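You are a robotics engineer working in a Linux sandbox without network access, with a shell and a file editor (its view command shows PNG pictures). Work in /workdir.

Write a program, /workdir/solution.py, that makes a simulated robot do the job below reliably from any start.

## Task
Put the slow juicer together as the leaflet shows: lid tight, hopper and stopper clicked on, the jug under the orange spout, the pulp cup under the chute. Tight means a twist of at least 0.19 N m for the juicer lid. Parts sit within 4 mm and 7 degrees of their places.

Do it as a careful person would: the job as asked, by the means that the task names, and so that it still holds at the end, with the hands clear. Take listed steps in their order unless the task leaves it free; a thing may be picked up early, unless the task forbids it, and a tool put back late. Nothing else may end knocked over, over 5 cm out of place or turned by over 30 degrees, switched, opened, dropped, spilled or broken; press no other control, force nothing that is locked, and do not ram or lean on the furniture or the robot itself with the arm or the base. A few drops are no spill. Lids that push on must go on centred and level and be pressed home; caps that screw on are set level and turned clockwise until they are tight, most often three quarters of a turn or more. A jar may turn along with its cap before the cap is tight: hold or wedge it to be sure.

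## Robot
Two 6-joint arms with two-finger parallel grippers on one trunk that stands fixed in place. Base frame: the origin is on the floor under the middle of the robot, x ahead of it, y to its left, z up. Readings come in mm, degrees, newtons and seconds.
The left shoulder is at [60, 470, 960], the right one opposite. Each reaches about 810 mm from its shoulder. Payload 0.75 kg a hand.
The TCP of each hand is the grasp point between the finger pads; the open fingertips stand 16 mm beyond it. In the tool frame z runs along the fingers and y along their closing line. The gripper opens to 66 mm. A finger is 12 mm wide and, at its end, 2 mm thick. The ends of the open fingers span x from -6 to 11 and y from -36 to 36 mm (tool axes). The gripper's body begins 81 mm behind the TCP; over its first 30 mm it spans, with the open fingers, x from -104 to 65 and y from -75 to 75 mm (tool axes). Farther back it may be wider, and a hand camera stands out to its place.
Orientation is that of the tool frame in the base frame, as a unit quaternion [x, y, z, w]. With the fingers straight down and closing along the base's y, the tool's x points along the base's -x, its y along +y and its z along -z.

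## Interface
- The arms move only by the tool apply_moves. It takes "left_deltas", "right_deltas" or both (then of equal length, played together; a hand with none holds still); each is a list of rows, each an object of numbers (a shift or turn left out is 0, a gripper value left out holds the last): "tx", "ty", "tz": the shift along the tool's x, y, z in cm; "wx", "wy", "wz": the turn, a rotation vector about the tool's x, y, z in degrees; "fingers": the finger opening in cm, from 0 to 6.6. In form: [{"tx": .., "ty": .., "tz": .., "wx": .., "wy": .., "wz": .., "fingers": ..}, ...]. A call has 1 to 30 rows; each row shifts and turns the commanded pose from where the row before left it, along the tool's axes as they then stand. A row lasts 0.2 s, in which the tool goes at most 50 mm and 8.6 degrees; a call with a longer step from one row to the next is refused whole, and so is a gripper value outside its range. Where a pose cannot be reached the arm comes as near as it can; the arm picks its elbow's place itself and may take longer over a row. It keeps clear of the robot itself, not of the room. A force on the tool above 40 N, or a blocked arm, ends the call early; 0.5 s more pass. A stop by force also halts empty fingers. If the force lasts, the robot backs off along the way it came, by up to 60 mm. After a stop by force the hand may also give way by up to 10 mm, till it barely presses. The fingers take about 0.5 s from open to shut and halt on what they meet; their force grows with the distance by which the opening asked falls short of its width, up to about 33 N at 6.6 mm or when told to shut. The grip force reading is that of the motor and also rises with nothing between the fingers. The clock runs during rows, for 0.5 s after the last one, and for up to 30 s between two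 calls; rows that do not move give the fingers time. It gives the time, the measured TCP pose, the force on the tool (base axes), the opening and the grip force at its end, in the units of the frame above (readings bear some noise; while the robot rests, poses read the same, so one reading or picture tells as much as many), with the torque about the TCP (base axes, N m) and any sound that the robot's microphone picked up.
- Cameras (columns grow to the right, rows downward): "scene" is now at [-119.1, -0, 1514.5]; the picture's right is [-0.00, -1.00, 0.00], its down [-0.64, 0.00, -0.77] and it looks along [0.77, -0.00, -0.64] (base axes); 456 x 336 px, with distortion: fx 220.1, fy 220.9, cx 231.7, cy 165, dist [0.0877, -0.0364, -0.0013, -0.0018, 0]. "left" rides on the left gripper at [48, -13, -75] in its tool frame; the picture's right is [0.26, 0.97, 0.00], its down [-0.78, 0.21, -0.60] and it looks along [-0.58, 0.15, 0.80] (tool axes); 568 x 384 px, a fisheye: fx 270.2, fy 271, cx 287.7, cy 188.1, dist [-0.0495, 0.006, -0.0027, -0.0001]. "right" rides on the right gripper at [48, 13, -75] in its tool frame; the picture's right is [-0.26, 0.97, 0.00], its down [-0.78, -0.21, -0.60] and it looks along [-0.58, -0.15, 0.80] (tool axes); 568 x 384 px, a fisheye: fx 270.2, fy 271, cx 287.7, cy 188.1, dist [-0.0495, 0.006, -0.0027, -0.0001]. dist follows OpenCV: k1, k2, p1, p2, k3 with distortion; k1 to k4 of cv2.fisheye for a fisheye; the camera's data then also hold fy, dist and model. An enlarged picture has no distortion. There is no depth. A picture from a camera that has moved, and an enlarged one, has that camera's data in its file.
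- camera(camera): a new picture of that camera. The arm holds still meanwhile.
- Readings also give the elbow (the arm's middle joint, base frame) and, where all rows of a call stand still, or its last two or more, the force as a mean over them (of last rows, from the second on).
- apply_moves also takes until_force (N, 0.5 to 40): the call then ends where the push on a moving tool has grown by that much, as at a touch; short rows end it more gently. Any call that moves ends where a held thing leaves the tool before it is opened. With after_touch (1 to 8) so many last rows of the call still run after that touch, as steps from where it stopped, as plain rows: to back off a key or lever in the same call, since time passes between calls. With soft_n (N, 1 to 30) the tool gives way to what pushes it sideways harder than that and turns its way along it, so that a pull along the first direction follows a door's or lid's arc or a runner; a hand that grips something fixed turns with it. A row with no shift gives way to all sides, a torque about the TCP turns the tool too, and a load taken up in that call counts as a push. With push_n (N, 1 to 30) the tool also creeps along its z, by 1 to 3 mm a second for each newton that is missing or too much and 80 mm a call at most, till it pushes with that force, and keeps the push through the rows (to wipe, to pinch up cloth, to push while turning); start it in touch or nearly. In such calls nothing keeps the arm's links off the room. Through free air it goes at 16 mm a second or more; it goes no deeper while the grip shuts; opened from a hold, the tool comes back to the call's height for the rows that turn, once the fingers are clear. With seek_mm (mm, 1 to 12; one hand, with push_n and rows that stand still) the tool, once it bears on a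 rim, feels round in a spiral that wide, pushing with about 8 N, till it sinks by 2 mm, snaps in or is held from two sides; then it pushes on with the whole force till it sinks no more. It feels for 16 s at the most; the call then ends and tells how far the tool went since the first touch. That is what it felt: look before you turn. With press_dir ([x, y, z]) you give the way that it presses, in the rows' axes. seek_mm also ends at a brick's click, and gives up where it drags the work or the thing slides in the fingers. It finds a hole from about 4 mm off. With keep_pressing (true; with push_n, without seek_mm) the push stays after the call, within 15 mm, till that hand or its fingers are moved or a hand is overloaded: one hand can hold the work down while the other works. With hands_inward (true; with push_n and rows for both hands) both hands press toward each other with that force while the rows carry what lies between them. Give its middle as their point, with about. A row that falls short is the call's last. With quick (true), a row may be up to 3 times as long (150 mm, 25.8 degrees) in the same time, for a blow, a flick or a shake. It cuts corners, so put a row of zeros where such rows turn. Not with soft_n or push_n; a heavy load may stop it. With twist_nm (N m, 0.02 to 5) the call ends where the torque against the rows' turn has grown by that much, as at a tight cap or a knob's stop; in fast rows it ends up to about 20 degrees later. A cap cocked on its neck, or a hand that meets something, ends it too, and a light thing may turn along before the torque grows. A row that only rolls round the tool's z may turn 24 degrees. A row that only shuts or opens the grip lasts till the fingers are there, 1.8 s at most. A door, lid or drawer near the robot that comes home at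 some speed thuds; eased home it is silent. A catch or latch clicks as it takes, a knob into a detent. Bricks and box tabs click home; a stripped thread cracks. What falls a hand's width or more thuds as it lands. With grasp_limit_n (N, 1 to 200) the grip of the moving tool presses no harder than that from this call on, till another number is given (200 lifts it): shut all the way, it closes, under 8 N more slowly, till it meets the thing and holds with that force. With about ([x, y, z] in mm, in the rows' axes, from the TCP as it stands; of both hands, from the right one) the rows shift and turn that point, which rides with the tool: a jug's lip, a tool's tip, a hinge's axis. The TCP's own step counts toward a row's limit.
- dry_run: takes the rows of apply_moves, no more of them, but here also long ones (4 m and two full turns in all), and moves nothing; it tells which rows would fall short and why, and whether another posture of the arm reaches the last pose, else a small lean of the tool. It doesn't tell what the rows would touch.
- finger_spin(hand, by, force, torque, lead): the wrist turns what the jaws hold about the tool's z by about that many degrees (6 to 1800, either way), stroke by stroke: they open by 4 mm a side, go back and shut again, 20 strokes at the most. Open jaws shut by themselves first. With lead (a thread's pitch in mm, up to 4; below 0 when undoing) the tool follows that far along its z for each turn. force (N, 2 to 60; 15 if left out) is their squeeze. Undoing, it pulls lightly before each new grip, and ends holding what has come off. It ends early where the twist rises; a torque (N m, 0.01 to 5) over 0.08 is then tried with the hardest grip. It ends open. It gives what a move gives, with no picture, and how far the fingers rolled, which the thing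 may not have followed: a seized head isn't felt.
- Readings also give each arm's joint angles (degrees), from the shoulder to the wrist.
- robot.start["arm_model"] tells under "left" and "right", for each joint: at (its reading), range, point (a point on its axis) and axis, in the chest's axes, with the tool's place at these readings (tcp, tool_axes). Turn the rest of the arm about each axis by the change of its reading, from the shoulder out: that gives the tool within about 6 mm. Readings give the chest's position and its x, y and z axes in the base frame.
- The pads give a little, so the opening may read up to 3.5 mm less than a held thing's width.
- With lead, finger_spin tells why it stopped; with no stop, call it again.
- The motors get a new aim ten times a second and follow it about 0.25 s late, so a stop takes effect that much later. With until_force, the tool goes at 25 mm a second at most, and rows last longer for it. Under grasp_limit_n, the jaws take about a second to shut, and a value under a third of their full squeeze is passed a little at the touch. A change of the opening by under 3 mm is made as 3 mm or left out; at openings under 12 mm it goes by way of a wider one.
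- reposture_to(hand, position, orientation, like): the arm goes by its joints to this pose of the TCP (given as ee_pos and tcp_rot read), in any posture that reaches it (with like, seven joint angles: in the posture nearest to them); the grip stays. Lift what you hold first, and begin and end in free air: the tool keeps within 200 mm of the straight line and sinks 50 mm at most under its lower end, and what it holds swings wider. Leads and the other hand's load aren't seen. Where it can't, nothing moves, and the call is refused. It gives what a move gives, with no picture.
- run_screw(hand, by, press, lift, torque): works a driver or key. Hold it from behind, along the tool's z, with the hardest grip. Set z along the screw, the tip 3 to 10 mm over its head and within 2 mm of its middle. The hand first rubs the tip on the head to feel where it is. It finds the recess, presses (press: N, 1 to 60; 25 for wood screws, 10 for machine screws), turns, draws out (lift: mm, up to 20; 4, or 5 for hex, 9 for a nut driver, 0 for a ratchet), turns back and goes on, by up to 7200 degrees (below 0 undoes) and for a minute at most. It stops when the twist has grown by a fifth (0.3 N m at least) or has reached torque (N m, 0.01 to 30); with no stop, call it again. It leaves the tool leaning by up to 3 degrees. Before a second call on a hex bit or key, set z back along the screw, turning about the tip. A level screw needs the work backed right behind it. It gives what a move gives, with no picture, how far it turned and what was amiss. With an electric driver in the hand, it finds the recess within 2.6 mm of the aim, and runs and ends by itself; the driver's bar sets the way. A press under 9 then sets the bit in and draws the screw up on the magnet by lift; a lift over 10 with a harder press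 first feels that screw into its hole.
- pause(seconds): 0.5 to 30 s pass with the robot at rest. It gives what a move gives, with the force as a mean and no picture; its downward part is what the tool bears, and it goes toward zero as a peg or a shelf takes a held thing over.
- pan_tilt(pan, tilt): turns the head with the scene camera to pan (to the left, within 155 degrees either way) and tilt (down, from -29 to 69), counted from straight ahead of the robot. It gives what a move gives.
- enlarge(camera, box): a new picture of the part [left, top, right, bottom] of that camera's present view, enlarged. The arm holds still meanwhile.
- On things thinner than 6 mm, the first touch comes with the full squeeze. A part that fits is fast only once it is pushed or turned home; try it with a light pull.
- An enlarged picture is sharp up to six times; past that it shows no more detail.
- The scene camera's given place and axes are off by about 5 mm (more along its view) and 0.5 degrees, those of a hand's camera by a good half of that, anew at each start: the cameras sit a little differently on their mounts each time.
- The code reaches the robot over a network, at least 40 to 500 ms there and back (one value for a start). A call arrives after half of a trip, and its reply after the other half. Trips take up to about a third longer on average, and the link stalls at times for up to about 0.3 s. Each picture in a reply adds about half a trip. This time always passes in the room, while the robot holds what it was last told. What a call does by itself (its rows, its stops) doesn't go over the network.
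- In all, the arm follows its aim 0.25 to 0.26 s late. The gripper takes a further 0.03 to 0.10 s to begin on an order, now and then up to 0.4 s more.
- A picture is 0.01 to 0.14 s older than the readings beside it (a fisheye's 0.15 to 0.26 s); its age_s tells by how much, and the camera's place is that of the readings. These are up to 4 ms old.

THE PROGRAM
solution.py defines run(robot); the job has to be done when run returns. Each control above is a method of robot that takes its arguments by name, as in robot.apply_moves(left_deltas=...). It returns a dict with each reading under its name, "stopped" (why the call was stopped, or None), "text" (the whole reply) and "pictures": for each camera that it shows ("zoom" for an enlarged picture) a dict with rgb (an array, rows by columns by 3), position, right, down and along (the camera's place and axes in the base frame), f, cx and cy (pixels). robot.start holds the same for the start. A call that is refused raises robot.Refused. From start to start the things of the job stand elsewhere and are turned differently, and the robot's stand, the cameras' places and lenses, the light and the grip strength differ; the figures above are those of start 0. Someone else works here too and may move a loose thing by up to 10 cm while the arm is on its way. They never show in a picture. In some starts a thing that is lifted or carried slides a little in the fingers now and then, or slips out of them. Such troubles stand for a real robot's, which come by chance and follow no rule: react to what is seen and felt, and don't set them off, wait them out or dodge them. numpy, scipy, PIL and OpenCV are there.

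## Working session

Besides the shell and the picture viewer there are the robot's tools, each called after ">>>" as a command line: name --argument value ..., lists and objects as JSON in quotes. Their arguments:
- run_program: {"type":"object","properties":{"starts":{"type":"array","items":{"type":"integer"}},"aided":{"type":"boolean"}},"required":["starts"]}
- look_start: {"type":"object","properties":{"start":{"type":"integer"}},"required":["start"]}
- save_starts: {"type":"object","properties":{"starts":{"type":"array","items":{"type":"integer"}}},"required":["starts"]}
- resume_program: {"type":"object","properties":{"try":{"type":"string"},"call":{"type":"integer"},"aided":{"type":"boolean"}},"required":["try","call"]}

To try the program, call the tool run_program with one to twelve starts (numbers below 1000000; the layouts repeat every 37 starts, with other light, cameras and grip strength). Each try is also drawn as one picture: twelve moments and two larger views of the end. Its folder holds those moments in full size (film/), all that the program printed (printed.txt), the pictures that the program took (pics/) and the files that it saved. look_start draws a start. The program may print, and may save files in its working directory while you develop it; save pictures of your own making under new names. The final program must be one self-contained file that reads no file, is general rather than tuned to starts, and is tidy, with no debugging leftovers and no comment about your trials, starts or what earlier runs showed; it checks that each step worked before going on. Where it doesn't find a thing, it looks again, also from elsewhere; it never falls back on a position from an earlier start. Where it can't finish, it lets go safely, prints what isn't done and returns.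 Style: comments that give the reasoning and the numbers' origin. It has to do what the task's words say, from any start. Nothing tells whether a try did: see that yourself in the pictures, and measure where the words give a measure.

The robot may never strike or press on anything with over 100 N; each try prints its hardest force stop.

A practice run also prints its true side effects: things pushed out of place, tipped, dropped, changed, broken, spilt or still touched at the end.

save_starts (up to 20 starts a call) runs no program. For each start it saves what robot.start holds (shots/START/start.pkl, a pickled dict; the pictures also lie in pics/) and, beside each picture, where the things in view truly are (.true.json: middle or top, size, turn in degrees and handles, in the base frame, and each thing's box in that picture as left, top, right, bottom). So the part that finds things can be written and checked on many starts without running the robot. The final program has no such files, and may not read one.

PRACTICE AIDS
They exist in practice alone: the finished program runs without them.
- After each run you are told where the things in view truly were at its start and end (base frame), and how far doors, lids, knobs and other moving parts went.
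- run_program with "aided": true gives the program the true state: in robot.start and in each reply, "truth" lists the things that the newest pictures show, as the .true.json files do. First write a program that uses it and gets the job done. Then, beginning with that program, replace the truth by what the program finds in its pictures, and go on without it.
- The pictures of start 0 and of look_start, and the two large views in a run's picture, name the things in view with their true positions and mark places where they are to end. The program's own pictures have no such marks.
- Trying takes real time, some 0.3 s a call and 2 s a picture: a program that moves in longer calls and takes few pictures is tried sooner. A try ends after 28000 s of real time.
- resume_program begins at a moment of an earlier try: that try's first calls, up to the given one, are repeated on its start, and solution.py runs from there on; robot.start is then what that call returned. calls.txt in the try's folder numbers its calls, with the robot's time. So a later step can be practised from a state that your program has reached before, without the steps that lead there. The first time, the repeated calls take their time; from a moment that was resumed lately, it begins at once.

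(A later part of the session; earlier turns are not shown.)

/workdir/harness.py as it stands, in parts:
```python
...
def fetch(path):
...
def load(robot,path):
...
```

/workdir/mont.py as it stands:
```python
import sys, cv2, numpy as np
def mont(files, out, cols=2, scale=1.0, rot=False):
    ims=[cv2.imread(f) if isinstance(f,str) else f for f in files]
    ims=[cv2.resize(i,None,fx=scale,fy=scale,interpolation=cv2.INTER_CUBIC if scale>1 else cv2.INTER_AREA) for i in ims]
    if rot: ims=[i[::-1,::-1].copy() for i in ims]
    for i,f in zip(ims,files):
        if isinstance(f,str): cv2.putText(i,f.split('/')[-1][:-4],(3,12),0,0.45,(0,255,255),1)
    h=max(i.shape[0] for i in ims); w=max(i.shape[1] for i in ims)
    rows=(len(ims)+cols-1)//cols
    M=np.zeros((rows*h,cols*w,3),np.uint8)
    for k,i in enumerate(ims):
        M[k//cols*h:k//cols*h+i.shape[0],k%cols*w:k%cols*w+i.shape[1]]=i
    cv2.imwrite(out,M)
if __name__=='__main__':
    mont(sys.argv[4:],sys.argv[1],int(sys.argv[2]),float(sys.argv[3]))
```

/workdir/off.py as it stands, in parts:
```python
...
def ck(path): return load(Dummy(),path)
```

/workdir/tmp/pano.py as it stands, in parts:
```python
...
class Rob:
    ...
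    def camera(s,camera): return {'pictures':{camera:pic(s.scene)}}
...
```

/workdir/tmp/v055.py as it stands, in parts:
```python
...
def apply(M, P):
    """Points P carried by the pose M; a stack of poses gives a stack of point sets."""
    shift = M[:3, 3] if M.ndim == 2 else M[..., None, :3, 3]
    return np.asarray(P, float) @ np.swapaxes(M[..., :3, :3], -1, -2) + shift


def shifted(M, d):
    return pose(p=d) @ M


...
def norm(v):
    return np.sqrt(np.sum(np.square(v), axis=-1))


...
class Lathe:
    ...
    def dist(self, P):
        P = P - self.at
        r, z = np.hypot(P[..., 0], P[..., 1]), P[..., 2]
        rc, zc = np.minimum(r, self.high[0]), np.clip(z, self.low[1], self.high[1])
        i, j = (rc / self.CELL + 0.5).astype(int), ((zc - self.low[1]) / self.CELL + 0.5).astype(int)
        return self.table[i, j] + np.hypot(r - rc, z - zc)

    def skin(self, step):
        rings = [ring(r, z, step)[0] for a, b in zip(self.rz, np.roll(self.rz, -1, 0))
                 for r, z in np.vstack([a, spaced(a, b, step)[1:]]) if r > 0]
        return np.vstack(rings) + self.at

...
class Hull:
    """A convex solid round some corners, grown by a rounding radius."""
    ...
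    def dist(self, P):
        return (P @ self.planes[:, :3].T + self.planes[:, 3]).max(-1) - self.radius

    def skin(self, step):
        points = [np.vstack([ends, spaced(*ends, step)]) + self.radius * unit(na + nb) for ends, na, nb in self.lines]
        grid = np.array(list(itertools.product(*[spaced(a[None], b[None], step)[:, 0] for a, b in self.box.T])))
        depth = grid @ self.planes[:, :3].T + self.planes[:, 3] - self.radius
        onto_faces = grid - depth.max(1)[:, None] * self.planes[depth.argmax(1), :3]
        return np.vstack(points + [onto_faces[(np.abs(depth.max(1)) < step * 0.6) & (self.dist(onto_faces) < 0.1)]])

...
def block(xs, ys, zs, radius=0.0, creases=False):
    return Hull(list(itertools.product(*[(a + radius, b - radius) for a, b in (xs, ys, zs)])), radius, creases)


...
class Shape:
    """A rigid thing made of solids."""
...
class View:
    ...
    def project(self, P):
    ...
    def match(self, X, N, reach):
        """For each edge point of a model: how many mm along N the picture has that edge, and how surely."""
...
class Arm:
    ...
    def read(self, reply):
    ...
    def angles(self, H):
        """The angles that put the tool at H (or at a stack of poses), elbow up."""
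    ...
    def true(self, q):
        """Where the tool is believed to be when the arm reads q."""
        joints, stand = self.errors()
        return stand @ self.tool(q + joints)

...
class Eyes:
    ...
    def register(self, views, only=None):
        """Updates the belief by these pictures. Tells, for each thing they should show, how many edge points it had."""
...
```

```bash
cd /workdir && cat src/c_arm.py | sed -n 1,341p
```

```text
from src.b_parts import *
# ----------------------------------------------------------------------------
# What is believed. The errors of the arms and the cameras and the places of the
# things share one covariance, so that every picture improves all of them.
# ----------------------------------------------------------------------------

class Trouble(Exception):
    """A step did not go as planned."""


def six(mm, degrees):
    return np.repeat([mm, degrees], 3).astype(float)


class Belief:
    def __init__(self):
        self.x, self.cov = np.zeros(0), np.zeros((0, 0))

    def add(self, sd):
        slot = slice(len(self.x), len(self.x) + len(sd))
        self.x, self.cov = np.pad(self.x, (0, len(sd))), np.pad(self.cov, (0, len(sd)))
        self.loosen(slot, sd)
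        return slot

    def loosen(self, slot, sd, keep=1.0):
        """Lets these values drift by sd; only the share `keep` of what was known of them stays."""
        self.x[slot] *= keep
        self.cov[slot] *= keep
        self.cov[:, slot] *= keep
        self.cov[slot, slot] += np.diag(np.square(sd))

    def tell(self, rows, miss, sd):
        """Takes in that rows @ x is `miss` more than believed, give or take sd."""
        gain = self.cov @ rows.T @ np.linalg.inv(rows @ self.cov @ rows.T + np.diag(np.square(sd)))
        self.x, self.cov = self.x + gain @ miss, self.cov - gain @ rows @ self.cov


class Body:
    """A thing, a finger or a camera. It stands in the room or rides on an arm (its parent)."""

    def __init__(self, belief, name, shape=None):
        self.belief, self.name, self.shape = belief, name, shape
        self.slot = belief.add(np.zeros(6))
        self.parent = self.local = None
        self.support = 0.0  # the share of its edges that the last look at it confirmed

    def put(self, M, sd):
        self.parent, self.local = None, M
        self.belief.loosen(self.slot, sd, keep=0)

    def forget(self):
        self.parent = self.local = None

    def ride(self, parent):
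        """Goes over to another parent. Where it is, and how surely, stays the same."""
        M, before, change = self.pose, self.motion(), np.eye(len(self.belief.x))
        self.parent, self.local = parent, inv(parent.pose) @ M if parent else M
        self.belief.x[self.slot] = 0
        after = self.motion()
        change[self.slot] += np.linalg.solve(after[:, self.slot], before - after)
        self.belief.cov = change @ self.belief.cov @ change.T

    def shake(self, sd, about=None):
        """Allows that it has shifted and turned by sd, about its foot or a point in its parent's frame."""
        A = carry(np.zeros(3) if about is None else about - self.relative[:3, 3]) * sd
        self.belief.cov[self.slot, self.slot] += A @ A.T

    def settle(self, M, sd):
        """Takes in that it has come to rest at M in its parent's frame."""
        self.belief.tell(np.eye(len(self.belief.x))[self.slot], gap(self.relative, M), sd)

    @property
    def known(self):
        return self.local is not None and (not isinstance(self.parent, Body) or self.parent.known)

    @property
    def relative(self):
        if self.local is None:
            raise Trouble(f"the {self.name} is not where it was")
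        return nudged(self.local, self.belief.x[self.slot])

    @property
    def pose(self):
        return self.parent.pose @ self.relative if self.parent else self.relative

    def motion(self):
        """How the believed values move this body: 6 rows, a twist about the origin."""
        rows = self.parent.motion() if self.parent else np.zeros((6, len(self.belief.x)))
        R = self.parent.pose[:3, :3] if self.parent else np.eye(3)
        rows[:, self.slot] = carry(self.pose[:3, 3]) @ np.kron(np.eye(2), R)
        return rows


# ----------------------------------------------------------------------------
# The arms. Angles used here: the arm's azimuth, the upper arm from the vertical,
# the elbow from straight, and the wrist's roll, pitch and roll.
# ----------------------------------------------------------------------------

AXES = np.s_[np.arange(6), :3, [2, 1, 1, 2, 1, 2]]  # picks each joint's axis from the stack of their frames


class Arm:
    # Inside the joints' ranges, and away from the straight elbow and wrist, where the arm is hard to steer.
    LOW, HIGH = np.array([-165, -70, 14, -135, 8, -170]), np.array([165, 80, 158, 135, 120, 170])
    # Friction holds each joint this far short of its aim (measured by moving to and fro in small steps).
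    DRAG = np.array([0.17, 0.95, 0.45, 0.27, 0.32, 0.22])
    # A joint comes to rest this far from where it is sent, since it sticks and slips (the scatter of small steps).
    JERK = np.array([0.09, 0.14, 0.35, 0.22, 0.22, 0.18])
    # N m for each degree that a joint is kept from its aim (measured by pressing a fingertip on the board).
    STIFFNESS = np.array([2.0, 4.3, 4.5, 1.0, 2.3, 0.6])
    # Play in the gears, which the readings do not show (the scatter left when the hand camera checks them).
    PLAY = np.array([0.12, 0.15, 0.2, 0.3, 0.3, 0.3])

    def __init__(self, robot, side, belief):
        self.robot, self.side, self.belief = robot, side, belief
        model = robot.start["arm_model"][side]
        joints = np.array([*model["point"], model["tcp"]]) + robot.start["chest position"]
        self.shoulder = joints[1]
        self.links = norm(joints[[3, 5, 7]] - joints[[1, 3, 5]])
        q = self.angles(pose(np.transpose(model["tool_axes"]), joints[7]))
        self.sense = np.sign(np.sum(np.delete(model["axis"], 2, 0) * np.array(self.frames(q))[AXES], 1))
        self.zero = q - self.sense * np.delete(model["at"], 2)
        # The true tool is off the read one by an offset in each joint, the play, and a shift and lean of the whole.
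        self.offset, self.play = belief.add([1, 1.5, 1.5, 2.5, 3, 2.5]), belief.add(self.PLAY)
        self.stand = belief.add([10, 6, 6, 0.4, 0.7, 0.2])
        self.fingers = {s: Body(belief, "finger", FINGERS[s]) for s in FINGERS}
        self.camera, self.held, self.taken_from, self.snapped = Body(belief, side), None, None, False
        self.read(robot.start)
        self.aim, self.adrift, self.bias, self.drag = self.q.copy(), False, np.zeros(6), self.DRAG.copy()
        self.lag_cov = np.array([np.diag([0.3, 0.2 * d]) ** 2 for d in self.DRAG])
        self.camera.parent = self
        self.camera.local = inv(self.tool(self.q)) @ View(robot.start["pictures"][side]).pose
        belief.loosen(self.camera.slot, six(3, 0.3))

    def read(self, reply):
        # The angles are read to 0.1 degree, which is 1 mm at the tool; the TCP's reading is ten times finer.
        q, tcp = self.sense * np.delete(reply[self.side + "_joint angles"], 2) + self.zero, reply[self.side + "_ee_pos"]
        levers = (self.tool(q + 0.01 * np.eye(6)) - self.tool(q))[:, :3, 3].T / 0.01
        self.q = q + levers.T @ np.linalg.solve(levers @ levers.T + 4 * np.eye(3), tcp - self.tool(q)[:3, 3])
        self.opening = reply[self.side + "_finger_gap"]
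        LOG3(self, reply)
        for s, finger in self.fingers.items():
            finger.parent, finger.local = self, pose(p=(0, s * self.opening / 2, 0))

    def frames(self, q):
        """The frame after each joint, and the tool's."""
        q, M, out = np.asarray(q, float), pose(p=self.shoulder), []
        for k, (axis, length) in enumerate(zip((2, 1, 1, 2, 1, 2), (0, *self.links[:2], 0, 0, self.links[2]))):
            out.append(M @ hinge(axis, q[..., k]))
            M = out[-1] @ pose(p=length * UP)
        return out + [M]

    def tool(self, q):
        return self.frames(q)[-1]

    def angles(self, H):
        """The angles that put the tool at H (or at a stack of poses), elbow up."""
        upper, fore, hand = self.links
        w = H[..., :3, 3] - hand * H[..., :3, 2] - self.shoulder
        cos = (norm(w) ** 2 - upper ** 2 - fore ** 2) / (2 * upper * fore)
        elbow = np.arccos(np.clip(cos, -1, 1))
        rise = np.arctan2(norm(w[..., :2]), w[..., 2]) - np.arctan2(fore * np.sin(elbow), upper + fore * np.cos(elbow))
        q = np.degrees([np.arctan2(w[..., 1], w[..., 0]), rise, elbow])
        W = hinge(1, -q[1] - q[2]) @ spin(-q[0]) @ H
        wrist = np.degrees([np.arctan2(W[..., 1, 2], W[..., 0, 2]), np.arccos(np.clip(W[..., 2, 2], -1, 1)),
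                            np.arctan2(W[..., 2, 1], -W[..., 2, 0])])
        return np.moveaxis(np.concatenate([q, wrist]), 0, -1)

    def errors(self):
        x, base = self.belief.x, pose(p=self.shoulder)
        return x[self.offset] + x[self.play], nudged(base, x[self.stand]) @ inv(base)

    def true(self, q):
        """Where the tool is believed to be when the arm reads q."""
        joints, stand = self.errors()
        return stand @ self.tool(q + joints)

    def reading_for(self, H, spare=0):
        """What the arm has to read for the tool truly to be at H, and whether it gets there with degrees to spare."""
        joints, stand = self.errors()
        q = self.angles(inv(stand) @ H)
        low, high = self.LOW + spare * np.array([1, 1, 3, 1, 1, 1]), self.HIGH - spare
        return q - joints, np.all((q - joints > low) & (q - joints < high), -1) & (q[..., 2] > 5)

    @property
    def pose(self):
        return self.true(self.q)

    def jacobian(self):
        """The twist about the origin that one degree of each joint gives."""
        joints, stand = self.errors()
        frames = stand @ np.array(self.frames(self.q + joints)[:6])
        axes = frames[AXES]
        return np.c_[np.radians(np.cross(frames[:, :3, 3], axes)), axes].T

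    def motion(self):
        rows = np.zeros((6, len(self.belief.x)))
        rows[:, self.offset] = rows[:, self.play] = self.jacobian()
        rows[:, self.stand] = carry(self.shoulder)
        return rows

    def burden(self, q):
        """How hard the shoulder works: 0 near the body, 1 at a reach of 710 mm. Its sag and friction grow with it."""
        return (max(norm(self.tool(q)[:2, 3] - self.shoulder[:2]) - 330, 0) / 380) ** 2

    def friction(self, q):
        return self.drag * [1, 1 + 0.6 * self.burden(q), 1, 1, 1, 1]

    def lag(self, q, way):
        """Reading less aim for joints that last moved in the given ways: their sag, and their friction."""
        return np.array([0, 0.2 + 1.6 * self.burden(q), 0.05, 0, 0.15, 0]) + self.bias - way * self.friction(q)

    def learn_lag(self, aim, way, moved):
        """After a free move, the joints that were driven tell how they sag and how large their friction is."""
        miss = self.q - aim - self.lag(self.q, way)
        for j in np.nonzero(way)[0]:
            row, cov = np.array([1, -way[j]]), self.lag_cov[j] + np.diag([0.1 + 0.004 * moved[j], 0.005]) ** 2
            gain = cov @ row / (row @ cov @ row + 0.15 ** 2)
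            self.bias[j] += gain[0] * miss[j]
            self.drag[j] = np.clip(self.drag[j] + gain[1] * miss[j], 0.6 * self.DRAG[j], 2 * self.DRAG[j])
            self.lag_cov[j] = cov - np.outer(gain, row @ cov)

    def send(self, rows, **options):
        """One call of apply_moves. Tells why it ended early, if it did."""
        before = self.q
        reply = self.robot.apply_moves(**{self.side + "_deltas": rows}, **options)
        self.read(reply)
        self.snapped |= "snap" in reply["text"]
        keep = 0.98 * np.exp(-np.abs(self.q - before).max() / 40)
        self.belief.loosen(self.play, self.PLAY * np.sqrt(1 - keep ** 2), keep)
        cut = reply["stopped"] or ("out of reach" if "out of reach" in reply["text"] else None)
        if cut:  # the robot now aims at the pose that it read at the stop, and the joints have since sagged from it
            self.bias, self.adrift = np.zeros(6), True
            self.aim = self.q - np.clip(0, self.lag(self.q, 1), self.lag(self.q, -1))
            self.lag_cov[:, 0, 0] += self.drag ** 2
        return cut

    def renew_aim(self):
        """Rows are only steps, so the robot's aim is in doubt at first and after a stop. A whole pose settles it."""
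        H, like = self.tool(self.aim), np.insert((self.aim - self.zero) * self.sense, 2, 0)
        self.bias, self.adrift = np.zeros(6), False
        self.read(self.robot.reposture_to(hand=self.side, position=H[:3, 3].tolist(), like=like.tolist(),
                                          orientation=Rotation.from_matrix(H[:3, :3]).as_quat().tolist()))

    def steps(self, aims, **options):
        """Sends rows that take the robot's aim through these angles. Tells why they ended early, if they did."""
        poses = [self.tool(self.aim)]
        for a, b in zip([self.aim] + aims, aims):  # a row may go 50 mm
            poses += list(self.tool(np.linspace(a, b, int(stride(self.tool(a), self.tool(b)) / 44) + 2)[1:]))
        rows, self.aim = [row_between(A, B) for A, B in zip(poses, poses[1:])], aims[-1].copy()
        for k in range(0, len(rows), 30):
            cut = self.send(rows[k:k + 30], **options)
            if cut:
                return cut
        return None

    def run(self, path, pace=30, touching=False, **options):
        """Moves so that the arm reads the angles of the path in turn, at `pace` mm a row.

        Every joint is aimed past its goal by its lag. One that has no way to go is left as it sticks. In free air
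        the friction's share is taken back at the end, or the joints would creep on.
        """
        aims, last, since, driven = [self.aim], self.q, self.q, np.zeros(6)
        for goal in path:
            way = np.where(np.abs(goal - since) > 0.05, np.sign(goal - since), 0)
            driven, since = np.where(way != 0, way, driven), np.where(way != 0, goal, since)
            count = int(stride(self.tool(last), self.tool(goal)) / pace) + 1
            for q in np.linspace(last, goal, count + 1)[1:]:
                aims.append(np.where(way != 0, q - self.lag(q, way), aims[-1]))
            last = goal
        before, end = self.q, aims[-1]
        tail = [end] if touching else [end] * 3 + [end - driven * self.friction(last)]
        cut = self.steps(aims[1:] + tail, **options)
        if not cut and not touching:
            self.learn_lag(end, driven, np.abs(self.q - before))
        return cut

    def relax(self):
        """Aims at where the arm is, so that it no longer pushes on what it touches."""
        return self.steps([self.q - self.lag(self.q, 0)])

    def line(self, *goals, step=12):
        """The readings along straight lines through these true poses."""
        A, path = self.pose, []
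        for B in goals:
            count = int(stride(A, B) / step) + 1
            path += [nudged(A, gap(A, B) * k / count) for k in range(1, count + 1)]
            A = B
        q, fine = self.reading_for(np.array(path))
        if not fine[-1] or np.abs(np.diff(np.vstack([self.q, q]), axis=0)).max() > 40:
            raise Trouble(f"the {self.side} hand cannot reach")
        return q

    def miss(self, H, point):
        """The twist, about a point that rides on the tool, that would take the tool to H."""
        twist = gap(self.pose, H)
        twist[:3] = apply(H, point) - apply(self.pose, point)
        return twist

    def steer(self, H, point, caution):
        """The readings for a short step that brings a point of the tool to its place at H.

        A joint jerks whenever it moves, so beside the shoulder only those are used that gain more than their jerk
        (times `caution`) costs. The elbow jerks too much to be of use.
        """
        slack = six(0.3, 1.5)
        J, miss = carry(-apply(self.pose, point)) @ self.jacobian() / slack[:, None], self.miss(H, point) / slack
        options = []
        for used in itertools.product((0, 1), [1], [0], (0, 1), (0, 1), (0, 1)):
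            A = J * used
            step = np.linalg.solve(A.T @ A + np.eye(6) / 4 ** 2, A.T @ miss)
            options.append((np.sum((A @ step - miss) ** 2) + np.sum((caution * self.JERK * A) ** 2), step))
        return self.q + min(options, key=lambda option: option[0])[1]

    def pressing(self, H, point, force):
        """Readings past H by what each joint gives under a force (base axes) at a point that rides on the tool.

        A plain step downward would push mostly along the fingers, where the arm is stiffest, and shove the work aside.
        """
        levers = (carry(-apply(H, point)) @ self.jacobian())[:3]
        return self.reading_for(H)[0] + np.degrees(force @ levers) / 1000 / self.STIFFNESS

    def grip(self, opening, rows=2, **options):
        return self.send([{"fingers": opening / 10}] + [{"tx": 0}] * rows, **options)

    def limbs(self):
        """Upper arm and forearm, as far as they hide things or are in the way."""
        joints, stand = self.errors()
        frames = self.frames(self.q + joints)
        return Shape(Wire(apply(stand, [frames[k][:3, 3] for k in (1, 2, 4)]), 42))


def stride(A, B):
    """The size of a step in mm; a degree counts 5.5 mm, about as in the limits of a row."""
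    twist = gap(A, B)
    return max(norm(twist[:3]), 5.5 * norm(twist[3:]))


def row_between(A, B):
    step = inv(A) @ B
    return dict(zip(("tx", "ty", "tz", "wx", "wy", "wz"), map(float, [*step[:3, 3] / 10, *rotvec(step[:3, :3])])))
```

```bash
cd /workdir && cat runs/055_start52/pics/329_left.json; echo; cat runs/055_start52/pics/351_left.json; ls runs/055_start52/film; P=runs/055_start52/pics; ./py mont.py tmp/m.jpg 2 1.5 $P/330_zoom.png $P/352_zoom.png  $P/349_zoom.png $P/426_zoom.png
```

```text
{"position": [379.4, 297.4, 880.0], "right": [0.6769, 0.732, 0.0779], "down": [0.6724, -0.6579, 0.3392], "along": [0.2995, -0.1772, -0.9375], "f": 270.2, "cx": 287.7, "cy": 188.1, "fy": 271.0, "dist": [-0.0495, 0.006, -0.0027, -0.0001], "model": "fisheye", "age_s": 0.19}
{"position": [378.3, 297.0, 882.0], "right": [0.5971, 0.7981, 0.0812], "down": [0.7391, -0.5867, 0.3308], "along": [0.3117, -0.1376, -0.9402], "f": 270.2, "cx": 287.7, "cy": 188.1, "fy": 271.0, "dist": [-0.0495, 0.006, -0.0027, -0.0001], "model": "fisheye", "age_s": 0.196}00_0s.png
01_40s.png
02_88s.png
03_142s.png
04_230s.png
05_324s.png
06_597s.png
07_828s.png
08_1022s.png
09_1195s.png
10_1480s.png
11_1675s.png
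```

View /workdir/tmp/m.jpg

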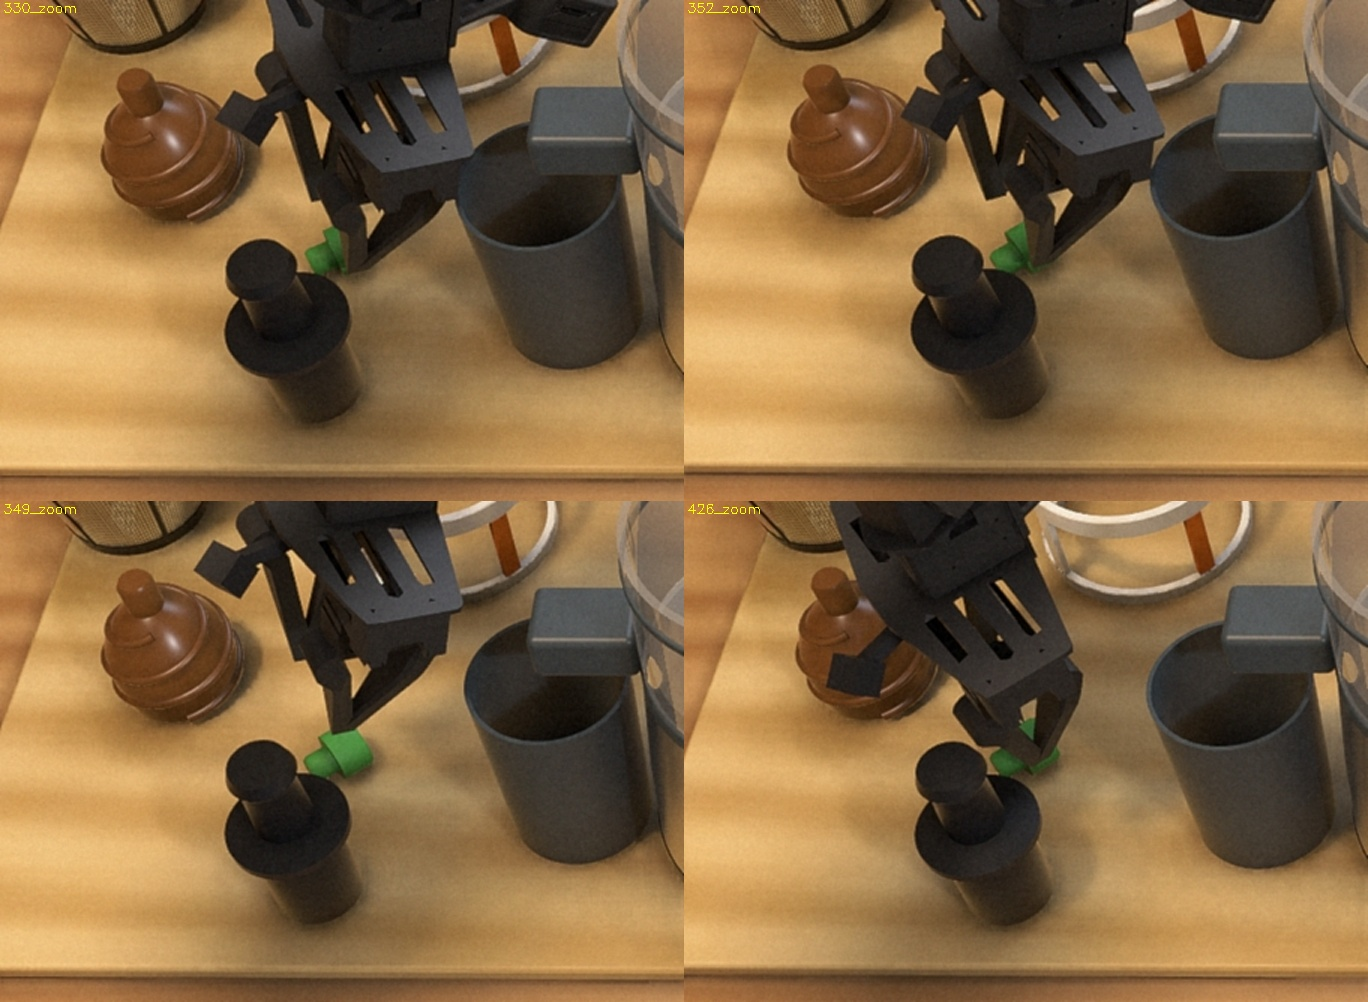

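```bash
cd /workdir && cat off.py | head -60; sed -n 1,80p src/d_eyes.py
```

```text
"offline: load a checkpoint without a robot"
from trace_job import *
class Dummy:
    start={}; Refused=RuntimeError
def ck(path): return load(Dummy(),path)
from src.c_arm import *
# ----------------------------------------------------------------------------
# Looking: the believed edges of everything in view are drawn onto the picture's.
# ----------------------------------------------------------------------------

FAINT = 0.25  # a thing with fewer of its edges confirmed is not where it is believed to be


def visible_edges(view, shape, M, screens=(), spacing=4.5):
    """Points and across-directions (in the shape's frame) of the edges that the view should show of a shape at M."""
    eye, middle = view.pose[:3, 3], apply(M, shape.middle)
    local_eye, scale = apply(inv(M), eye), view.lens["f"] / max(norm(middle - eye), 60)
    none = np.zeros((0, 3)), np.zeros((0, 3))
    off_axis = np.arccos(np.clip(unit(middle - eye) @ view.pose[:3, 2], -1, 1))
    if off_axis - np.arcsin(min(1, shape.reach / norm(middle - eye))) > view.half_angle:
        return none
    X, N, outline, which = shape.edges(local_eye, np.clip(spacing / scale, 1, min(9, shape.reach / 8)))
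    keep = np.nonzero(view.shows(view.project(apply(M, X))))[0]
    keep = keep[~shape.hides((X + 0.3 * N * outline[:, None])[keep], local_eye, which=which[keep])]
    for screen, S, grow in screens:
        if len(keep):
            keep = keep[~screen.hides(apply(inv(S) @ M, X[keep]), apply(inv(S), eye), grow)]
    return (X[keep], N[keep]) if len(keep) > 5 else none


def pixel_rates(view, X, about):
    """Pixels of the points X, and how a twist about a point moves them: (6, n, 2)."""
    uv = view.project(X)
    steps = [np.eye(3)[k] + 0 * X for k in range(3)] + [np.radians(np.cross(np.eye(3)[k], X - about)) for k in range(3)]
    return uv, np.array([view.project(X + step) - uv for step in steps])


class Eyes:
    def __init__(self, robot, belief, arms, things):
        self.robot, self.belief, self.arms, self.things = robot, belief, arms, things
        self.head = Body(belief, "scene")
        self.wide = {arm.side: View(robot.start["pictures"][arm.side]) for arm in arms}
        for arm in arms:
            self.wide[arm.side].mount(arm.camera, self.wide[arm.side].pose)
        self.dice = np.random.default_rng(0)

    def aim_head(self, tilt):
        self.robot.pan_tilt(pan=0, tilt=tilt)
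        self.head.put(self.picture(self.head).pose, six(9, 0.6))

    def picture(self, camera):
        view = View(self.robot.camera(camera=camera.name)["pictures"][camera.name])
        self.wide[camera.name] = view.mount(camera, view.pose)
        if camera.parent:  # the arm may have crept since it was read
            camera.parent.q = camera.parent.angles(view.pose @ inv(camera.local))
        return view

    def zoom(self, camera, point, field):
        """An enlarged picture, about `field` mm wide round a point."""
        wide, arm = self.wide[camera.name], camera.parent
        wide.follow()
        width = np.clip(field * wide.lens["f"] / norm(point - wide.pose[:3, 3]), wide.size[0] / 6, wide.size[0] / 2)
        half = width / 2 * (np.ones(2) if arm else wide.size / wide.size[0])
        uv = np.clip(wide.project(point), half, wide.size - half)
        reply = self.robot.enlarge(camera=camera.name, box=[float(b) for b in (*(uv - half), *(uv + half))])
        return View(reply["pictures"]["zoom"]).mount(camera, arm.tool(arm.q) @ camera.local if arm else camera.local)

    def panorama(self):
        """The table in one picture, pieced together from enlarged ones. It is taken bare of the arms."""
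        def matrix(lens):
            return (np.array([[lens["f"], 0, lens["cx"]], [0, lens["f"], lens["cy"]], [0, 0, 1]])
                    @ [lens["right"], lens["down"], lens["along"]])

        lens = {key: self.wide["scene"].lens[key] for key in ("position", "right", "down", "along")}
        lens.update(f=800, cx=700, cy=340)
        total = np.zeros((540, 1400, 4), np.float32)
        for x, y in itertools.product((370, 680), (-540, -180, 180, 540)):
            tile = self.zoom(self.head, np.array([x, y, TABLE + 40]), 520)
            fade = np.outer(*[np.hanning(n) for n in tile.size[::-1]])[..., None]  # a seam would look like an edge
            total += cv2.warpPerspective(np.float32(np.dstack([tile.lens["rgb"] * fade, fade])),
                                         matrix(lens) @ np.linalg.inv(matrix(tile.lens)), total.shape[1::-1])
        lens["rgb"] = total[..., :3] / np.maximum(total[..., 3:], 1e-9)
        return View({**lens, "bare": True}).mount(self.head, self.head.local)

    def arms_in(self, view):
```

```bash
cd /workdir && cat > tmp/hand_ov.py <<'EOF'
import sys,glob
from off import *
import cv2, itertools
from mont import mont
def draw(J,view,arm,scale):
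    im=np.ascontiguousarray(np.clip(view.lens['rgb'],0,255).astype(np.uint8)[...,::-1])
    im=(255*(im/255.)**0.55).astype(np.uint8)
    im=cv2.resize(im,None,fx=scale,fy=scale,interpolation=cv2.INTER_CUBIC)
    for box,col in ((((-26, 26), (-76, 76), (-113, -81)),(0,255,255)),(((-104, -26), (-26, 26), (-142, -81)),(0,255,0)),(((26, 66), (-28, 28), (-102, -72)),(255,0,255)),(((-32, 32), (-32, 32), (-225, -100)),(255,255,0))):
        C=np.array(list(itertools.product(*box)),float)
        for a,b in itertools.combinations(C,2):
            if (a!=b).sum()==1:
                P=view.project(apply(arm.pose,np.linspace(a,b,8)))
                cv2.polylines(im,[((P+0.5)*scale).astype(np.int32)],False,col,1,cv2.LINE_AA)
    return im
if __name__=='__main__':
    ims=[]
    for spec in sys.argv[1:]:
        run,n,k,side=spec.split(':')
        f=min(glob.glob(f'runs/{run}/look*.pkl'),key=lambda f:abs(int(f[-8:-4])-int(n)))
        J,views=fetch(f); J.eyes.register(views)
        v=views[int(k)]
        ims.append(draw(J,v,J.arms[int(side)],680/v.size[0]))
    mont(ims,'tmp/m.jpg',2)
EOF
cp tmp/hand_ov.py hand_ov.py; ./py hand_ov.py 056_start130:311:1:0 056_start130:336:1:0 056_start130:365:1:0 056_start130:390:1:0
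```

```text
(no output)
```

View /workdir/tmp/m.jpg

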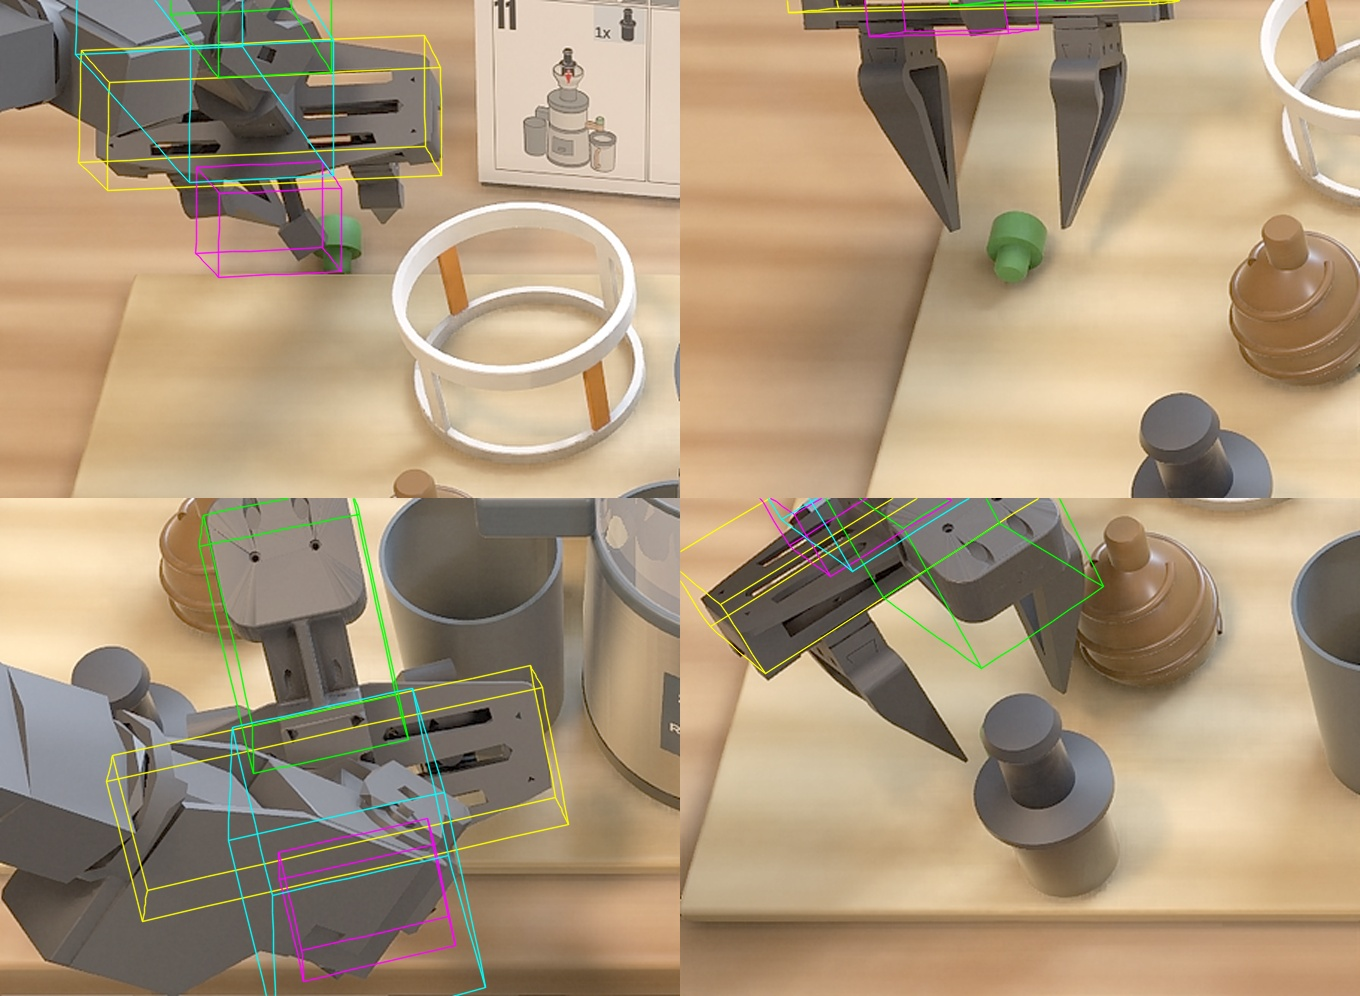

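```bash
cd /workdir && cat > tmp/t52.py <<'EOF'
import json
from off import *
import glob
J=ck(sorted(glob.glob('runs/056_start52/ck_*'))[-1])
arm=J.arms[0]
def tool(n):
    d=json.load(open(f'runs/055_start52/pics/{n}_left.json'))
    M=np.eye(4); M[:3,0]=d['right'];M[:3,1]=d['down'];M[:3,2]=d['along'];M[:3,3]=d['position']
    q=arm.angles(M@inv(arm.camera.local))
    return q,arm.true(q)
for n in ('326','329','348','351','422','425'):
    q,H=tool(n)
    print(n,q.round(1),H[:3,3].round(1),'z',H[:3,2].round(2),'x',H[:3,0].round(2))
    for dz in (0,-18):
        G=shifted(H,dz*UP)
        for name in ('cup','bowl','pusher'):
            b=J.things[name]
            P=apply(inv(G)@b.pose,b.shape.skin(3))
            d=HAND.dist(P); k=d.argmin()
            hull=Shape(Hull(np.vstack([block((-26, 26), (-76, 76), (-113, -81)).corners,block((-104, -26), (-26, 26), (-142, -81)).corners])))
            d2=hull.dist(P); k2=d2.argmin()
            if n in('329','351','425'): print('   ',dz,name,round(d[k],1),P[k].round(),'hull',round(d2[k2],1),P[k2].round())
EOF
PYTHONPATH=. ./py tmp/t52.py
```

```text
Traceback (most recent call last):
  File "/workdir/tmp/t52.py", line 2, in <module>
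    from off import *
  File "/workdir/off.py", line 2, in <module>
    from trace_job import *
  File "/workdir/trace_job.py", line 3, in <module>
    from harness import *
  File "/workdir/harness.py", line 4, in <module>
    from dbg import *
  File "/workdir/dbg.py", line 1, in <module>
    from src.d_eyes import *
  File "/workdir/src/d_eyes.py", line 1, in <module>
    from src.c_arm import *
  File "/workdir/src/c_arm.py", line 1, in <module>
    from src.b_parts import *
  File "/workdir/src/b_parts.py", line 1, in <module>
    from src.a_geo import *
  File "/workdir/src/a_geo.py", line 13, in <module>
    import cv2
ModuleNotFoundError: No module named 'cv2'
```

```bash
cd /workdir && cat py; cp tmp/t52.py t52.py; ./py t52.py
```

```text
#!/bin/bash
OMP_NUM_THREADS=1 OPENBLAS_NUM_THREADS=1 PYTHONPATH=/workdir:$PYTHONPATH exec python3 "$@"
326 [-32.3  41.8  82.9   8.7  72.7  20.9] [402.4 280.8 829.4] z [-0.17  0.29 -0.94] x [-0.48  0.81  0.34]
329 [-32.1  44.3  85.9   8.   65.9  20.5] [398.6 280.7 796. ] z [-0.16  0.26 -0.95] x [-0.49  0.82  0.31]
    0 cup 6.3 [-32. -52. -75.] hull -2.7 [-60. -49. -84.]
    0 bowl 13.5 [ -39.  -89. -123.] hull 9.8 [ -51.  -71. -125.]
    0 pusher 25.3 [ 55. -52. -47.] hull 33.2 [ 51. -63. -48.]
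    -18 cup -7.9 [-18. -60. -89.] hull -15.2 [-40. -48. -96.]
    -18 bowl 14.1 [ -38.  -89. -127.] hull 10.8 [ -52.  -72. -127.]
    -18 pusher 18.4 [ 68. -46. -55.] hull 26.5 [ 53. -61. -60.]
348 [-32.5  40.6  84.9   7.9  70.7  20.6] [397.5 279.  829.1] z [-0.16  0.27 -0.95] x [-0.49  0.81  0.31]
351 [-31.2  44.4  85.3   6.6  67.3  16.2] [398.2 283.5 797.8] z [-0.19  0.25 -0.95] x [-0.57  0.76  0.32]
    0 cup 7.8 [-32. -60. -73.] hull 0.3 [-54. -58. -81.]
    0 bowl 13.1 [ -39.  -89. -123.] hull 14.6 [ -45.  -81. -124.]
    0 pusher 27.4 [ 54. -54. -45.] hull 36.4 [ 54. -54. -45.]
    -18 cup -6.7 [-18. -64. -88.] hull -12.1 [-34. -56. -93.]
    -18 bowl 13.1 [ -38.  -89. -126.] hull 14.7 [ -45.  -81. -127.]
    -18 pusher 16.3 [ 69. -44. -57.] hull 30.0 [ 56. -59. -56.]
422 [-27.5  29.9 101.6  -1.5  46.3  22.9] [394.9 284.8 826.9] z [ 0.02 -0.02 -1.  ] x [-0.62  0.79 -0.03]
425 [-25.9  33.  103.5  -2.   40.6  24.2] [397.9 294.1 799.6] z [ 0.03 -0.03 -1.  ] x [-0.63  0.78 -0.04]
    0 cup 24.8 [ -37. -100.  -56.] hull 24.8 [-37. -97. -56.]
    0 bowl 46.6 [ -73. -112.  -83.] hull 47.4 [-91. -91. -84.]
    0 pusher 18.8 [ 40. -47. -54.] hull 21.0 [ 44. -49. -60.]
    -18 cup 13.2 [-39. -89. -70.] hull 10.1 [-55. -70. -73.]
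    -18 bowl 47.4 [ -73. -112. -101.] hull 47.8 [ -92.  -91. -102.]
    -18 pusher 3.7 [ 29. -56. -77.] hull 3.7 [ 29. -56. -77.]
```

```bash
cd /workdir && cat > t53.py <<'EOF'
from off import *
import glob,re
J=ck(sorted(glob.glob('runs/056_start52/ck_*'))[-1])
out=[]
for d in sorted(glob.glob('runs/04[3-9]_*')+glob.glob('runs/05*_*')):
    try: S=np.loadtxt(d+'/sends.txt',ndmin=2); L=open(d+'/log.txt').read().splitlines()
    except Exception: continue
    last=None
    for l in L:
        m=re.match(r'\[ *(\d+)\] +(\w+) ?(\w*)',l)
        if not m: continue
        n=int(m[1])
        if m[2]=='look': last=n; nm=m[3]
        if m[2]=='held' and last:
            r=S[(S[:,0]>last)&(S[:,0]<=n)]
            if len(r)<2: continue
            arm=J.arms[0 if r[0,1] else 1]
            p=[apply(arm.tool(x[10:16]),PAD) for x in r[:-1]]
            out.append((norm(p[-1]-p[0]),(p[0]-p[-1])[2],len(p),d[5:],n,nm))
out.sort(reverse=True)
print(len(out)); [print(round(o[0],1),round(o[1],1),*o[2:]) for o in out[:12]]
print(np.percentile([o[0] for o in out],[50,90,99]))
EOF
./py t53.py; for d in runs/047_* runs/051_* runs/04[3-6]_*; do [ -f $d/log.txt ] && { echo -n "$d: "; grep -E "look cage off" $d/log.txt | tail -3 | sed -E 's/.*off \[(.*)\] lean ([0-9.]+) yaw (-?[0-9]+).*/\3/' | tr '\n' ' '; grep -E "^\[....\] +cage:" $d/log.txt | tail -1 | sed -E 's/.*yaw ([^ ]+).*/end \1/'; }; done 2>/dev/null | grep end | head -40
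```

```text
283
9.9 -9.8 3 044_start57 782 pusher
6.2 -6.0 3 047_start41 335 stopper
5.8 -4.9 2 047_start41 485 strainer
5.6 3.5 3 043_start26 157 sieve
5.5 -5.0 3 047_start64 329 stopper
5.5 -4.4 3 044_start57 594 lid
5.2 4.4 3 047_start62 257 bowl
4.5 2.1 2 043_start26 451 strainer
4.4 4.4 2 056_start52 170 bowl
4.2 3.6 2 044_start56 845 lid
4.2 1.4 2 044_start61 543 lid
4.0 3.9 3 047_start41 216 bowl
[0.97 3.02 5.62]
runs/047_start41: 1 0 -2 end -0.3/-1
runs/047_start44: -2 -0 -0 end 0.8/0
runs/047_start48: -0 1 -0 end -1.7/-2
runs/047_start56: -0 -0 0 end -0.1/1
runs/047_start58: 1 -1 -1 end -0.3/0
runs/047_start62: end 0.2/0
runs/047_start63: 0 -0 -2 end -4.0/-3
runs/047_start64: -1 -0 -0 end -1.0/-1
runs/051_start30: end 0.0/0
runs/051_start67: end 0.3/0
runs/051_start93: end -0.1/0
runs/051_start99: end -0.1/0
runs/043_start25: runs/043_start26: -0 0 0 end 0.2/0
runs/044_start25: end -0.2/0
runs/044_start56: 0 0 1 end -2.3/-2
runs/044_start57: -0 0 -1 end -2.0/-1
runs/044_start58: 1 -1 -0 end 0.7/0
runs/044_start59: -0 0 4 end 3.8/3
runs/044_start61: -1 -0 -1 end -1.0/-1
runs/044_start62: end 0.2/0
runs/044_start64: -0 0 -1 end -1.4/-1
runs/045_start25: runs/046_start58: end -2.3/0
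```

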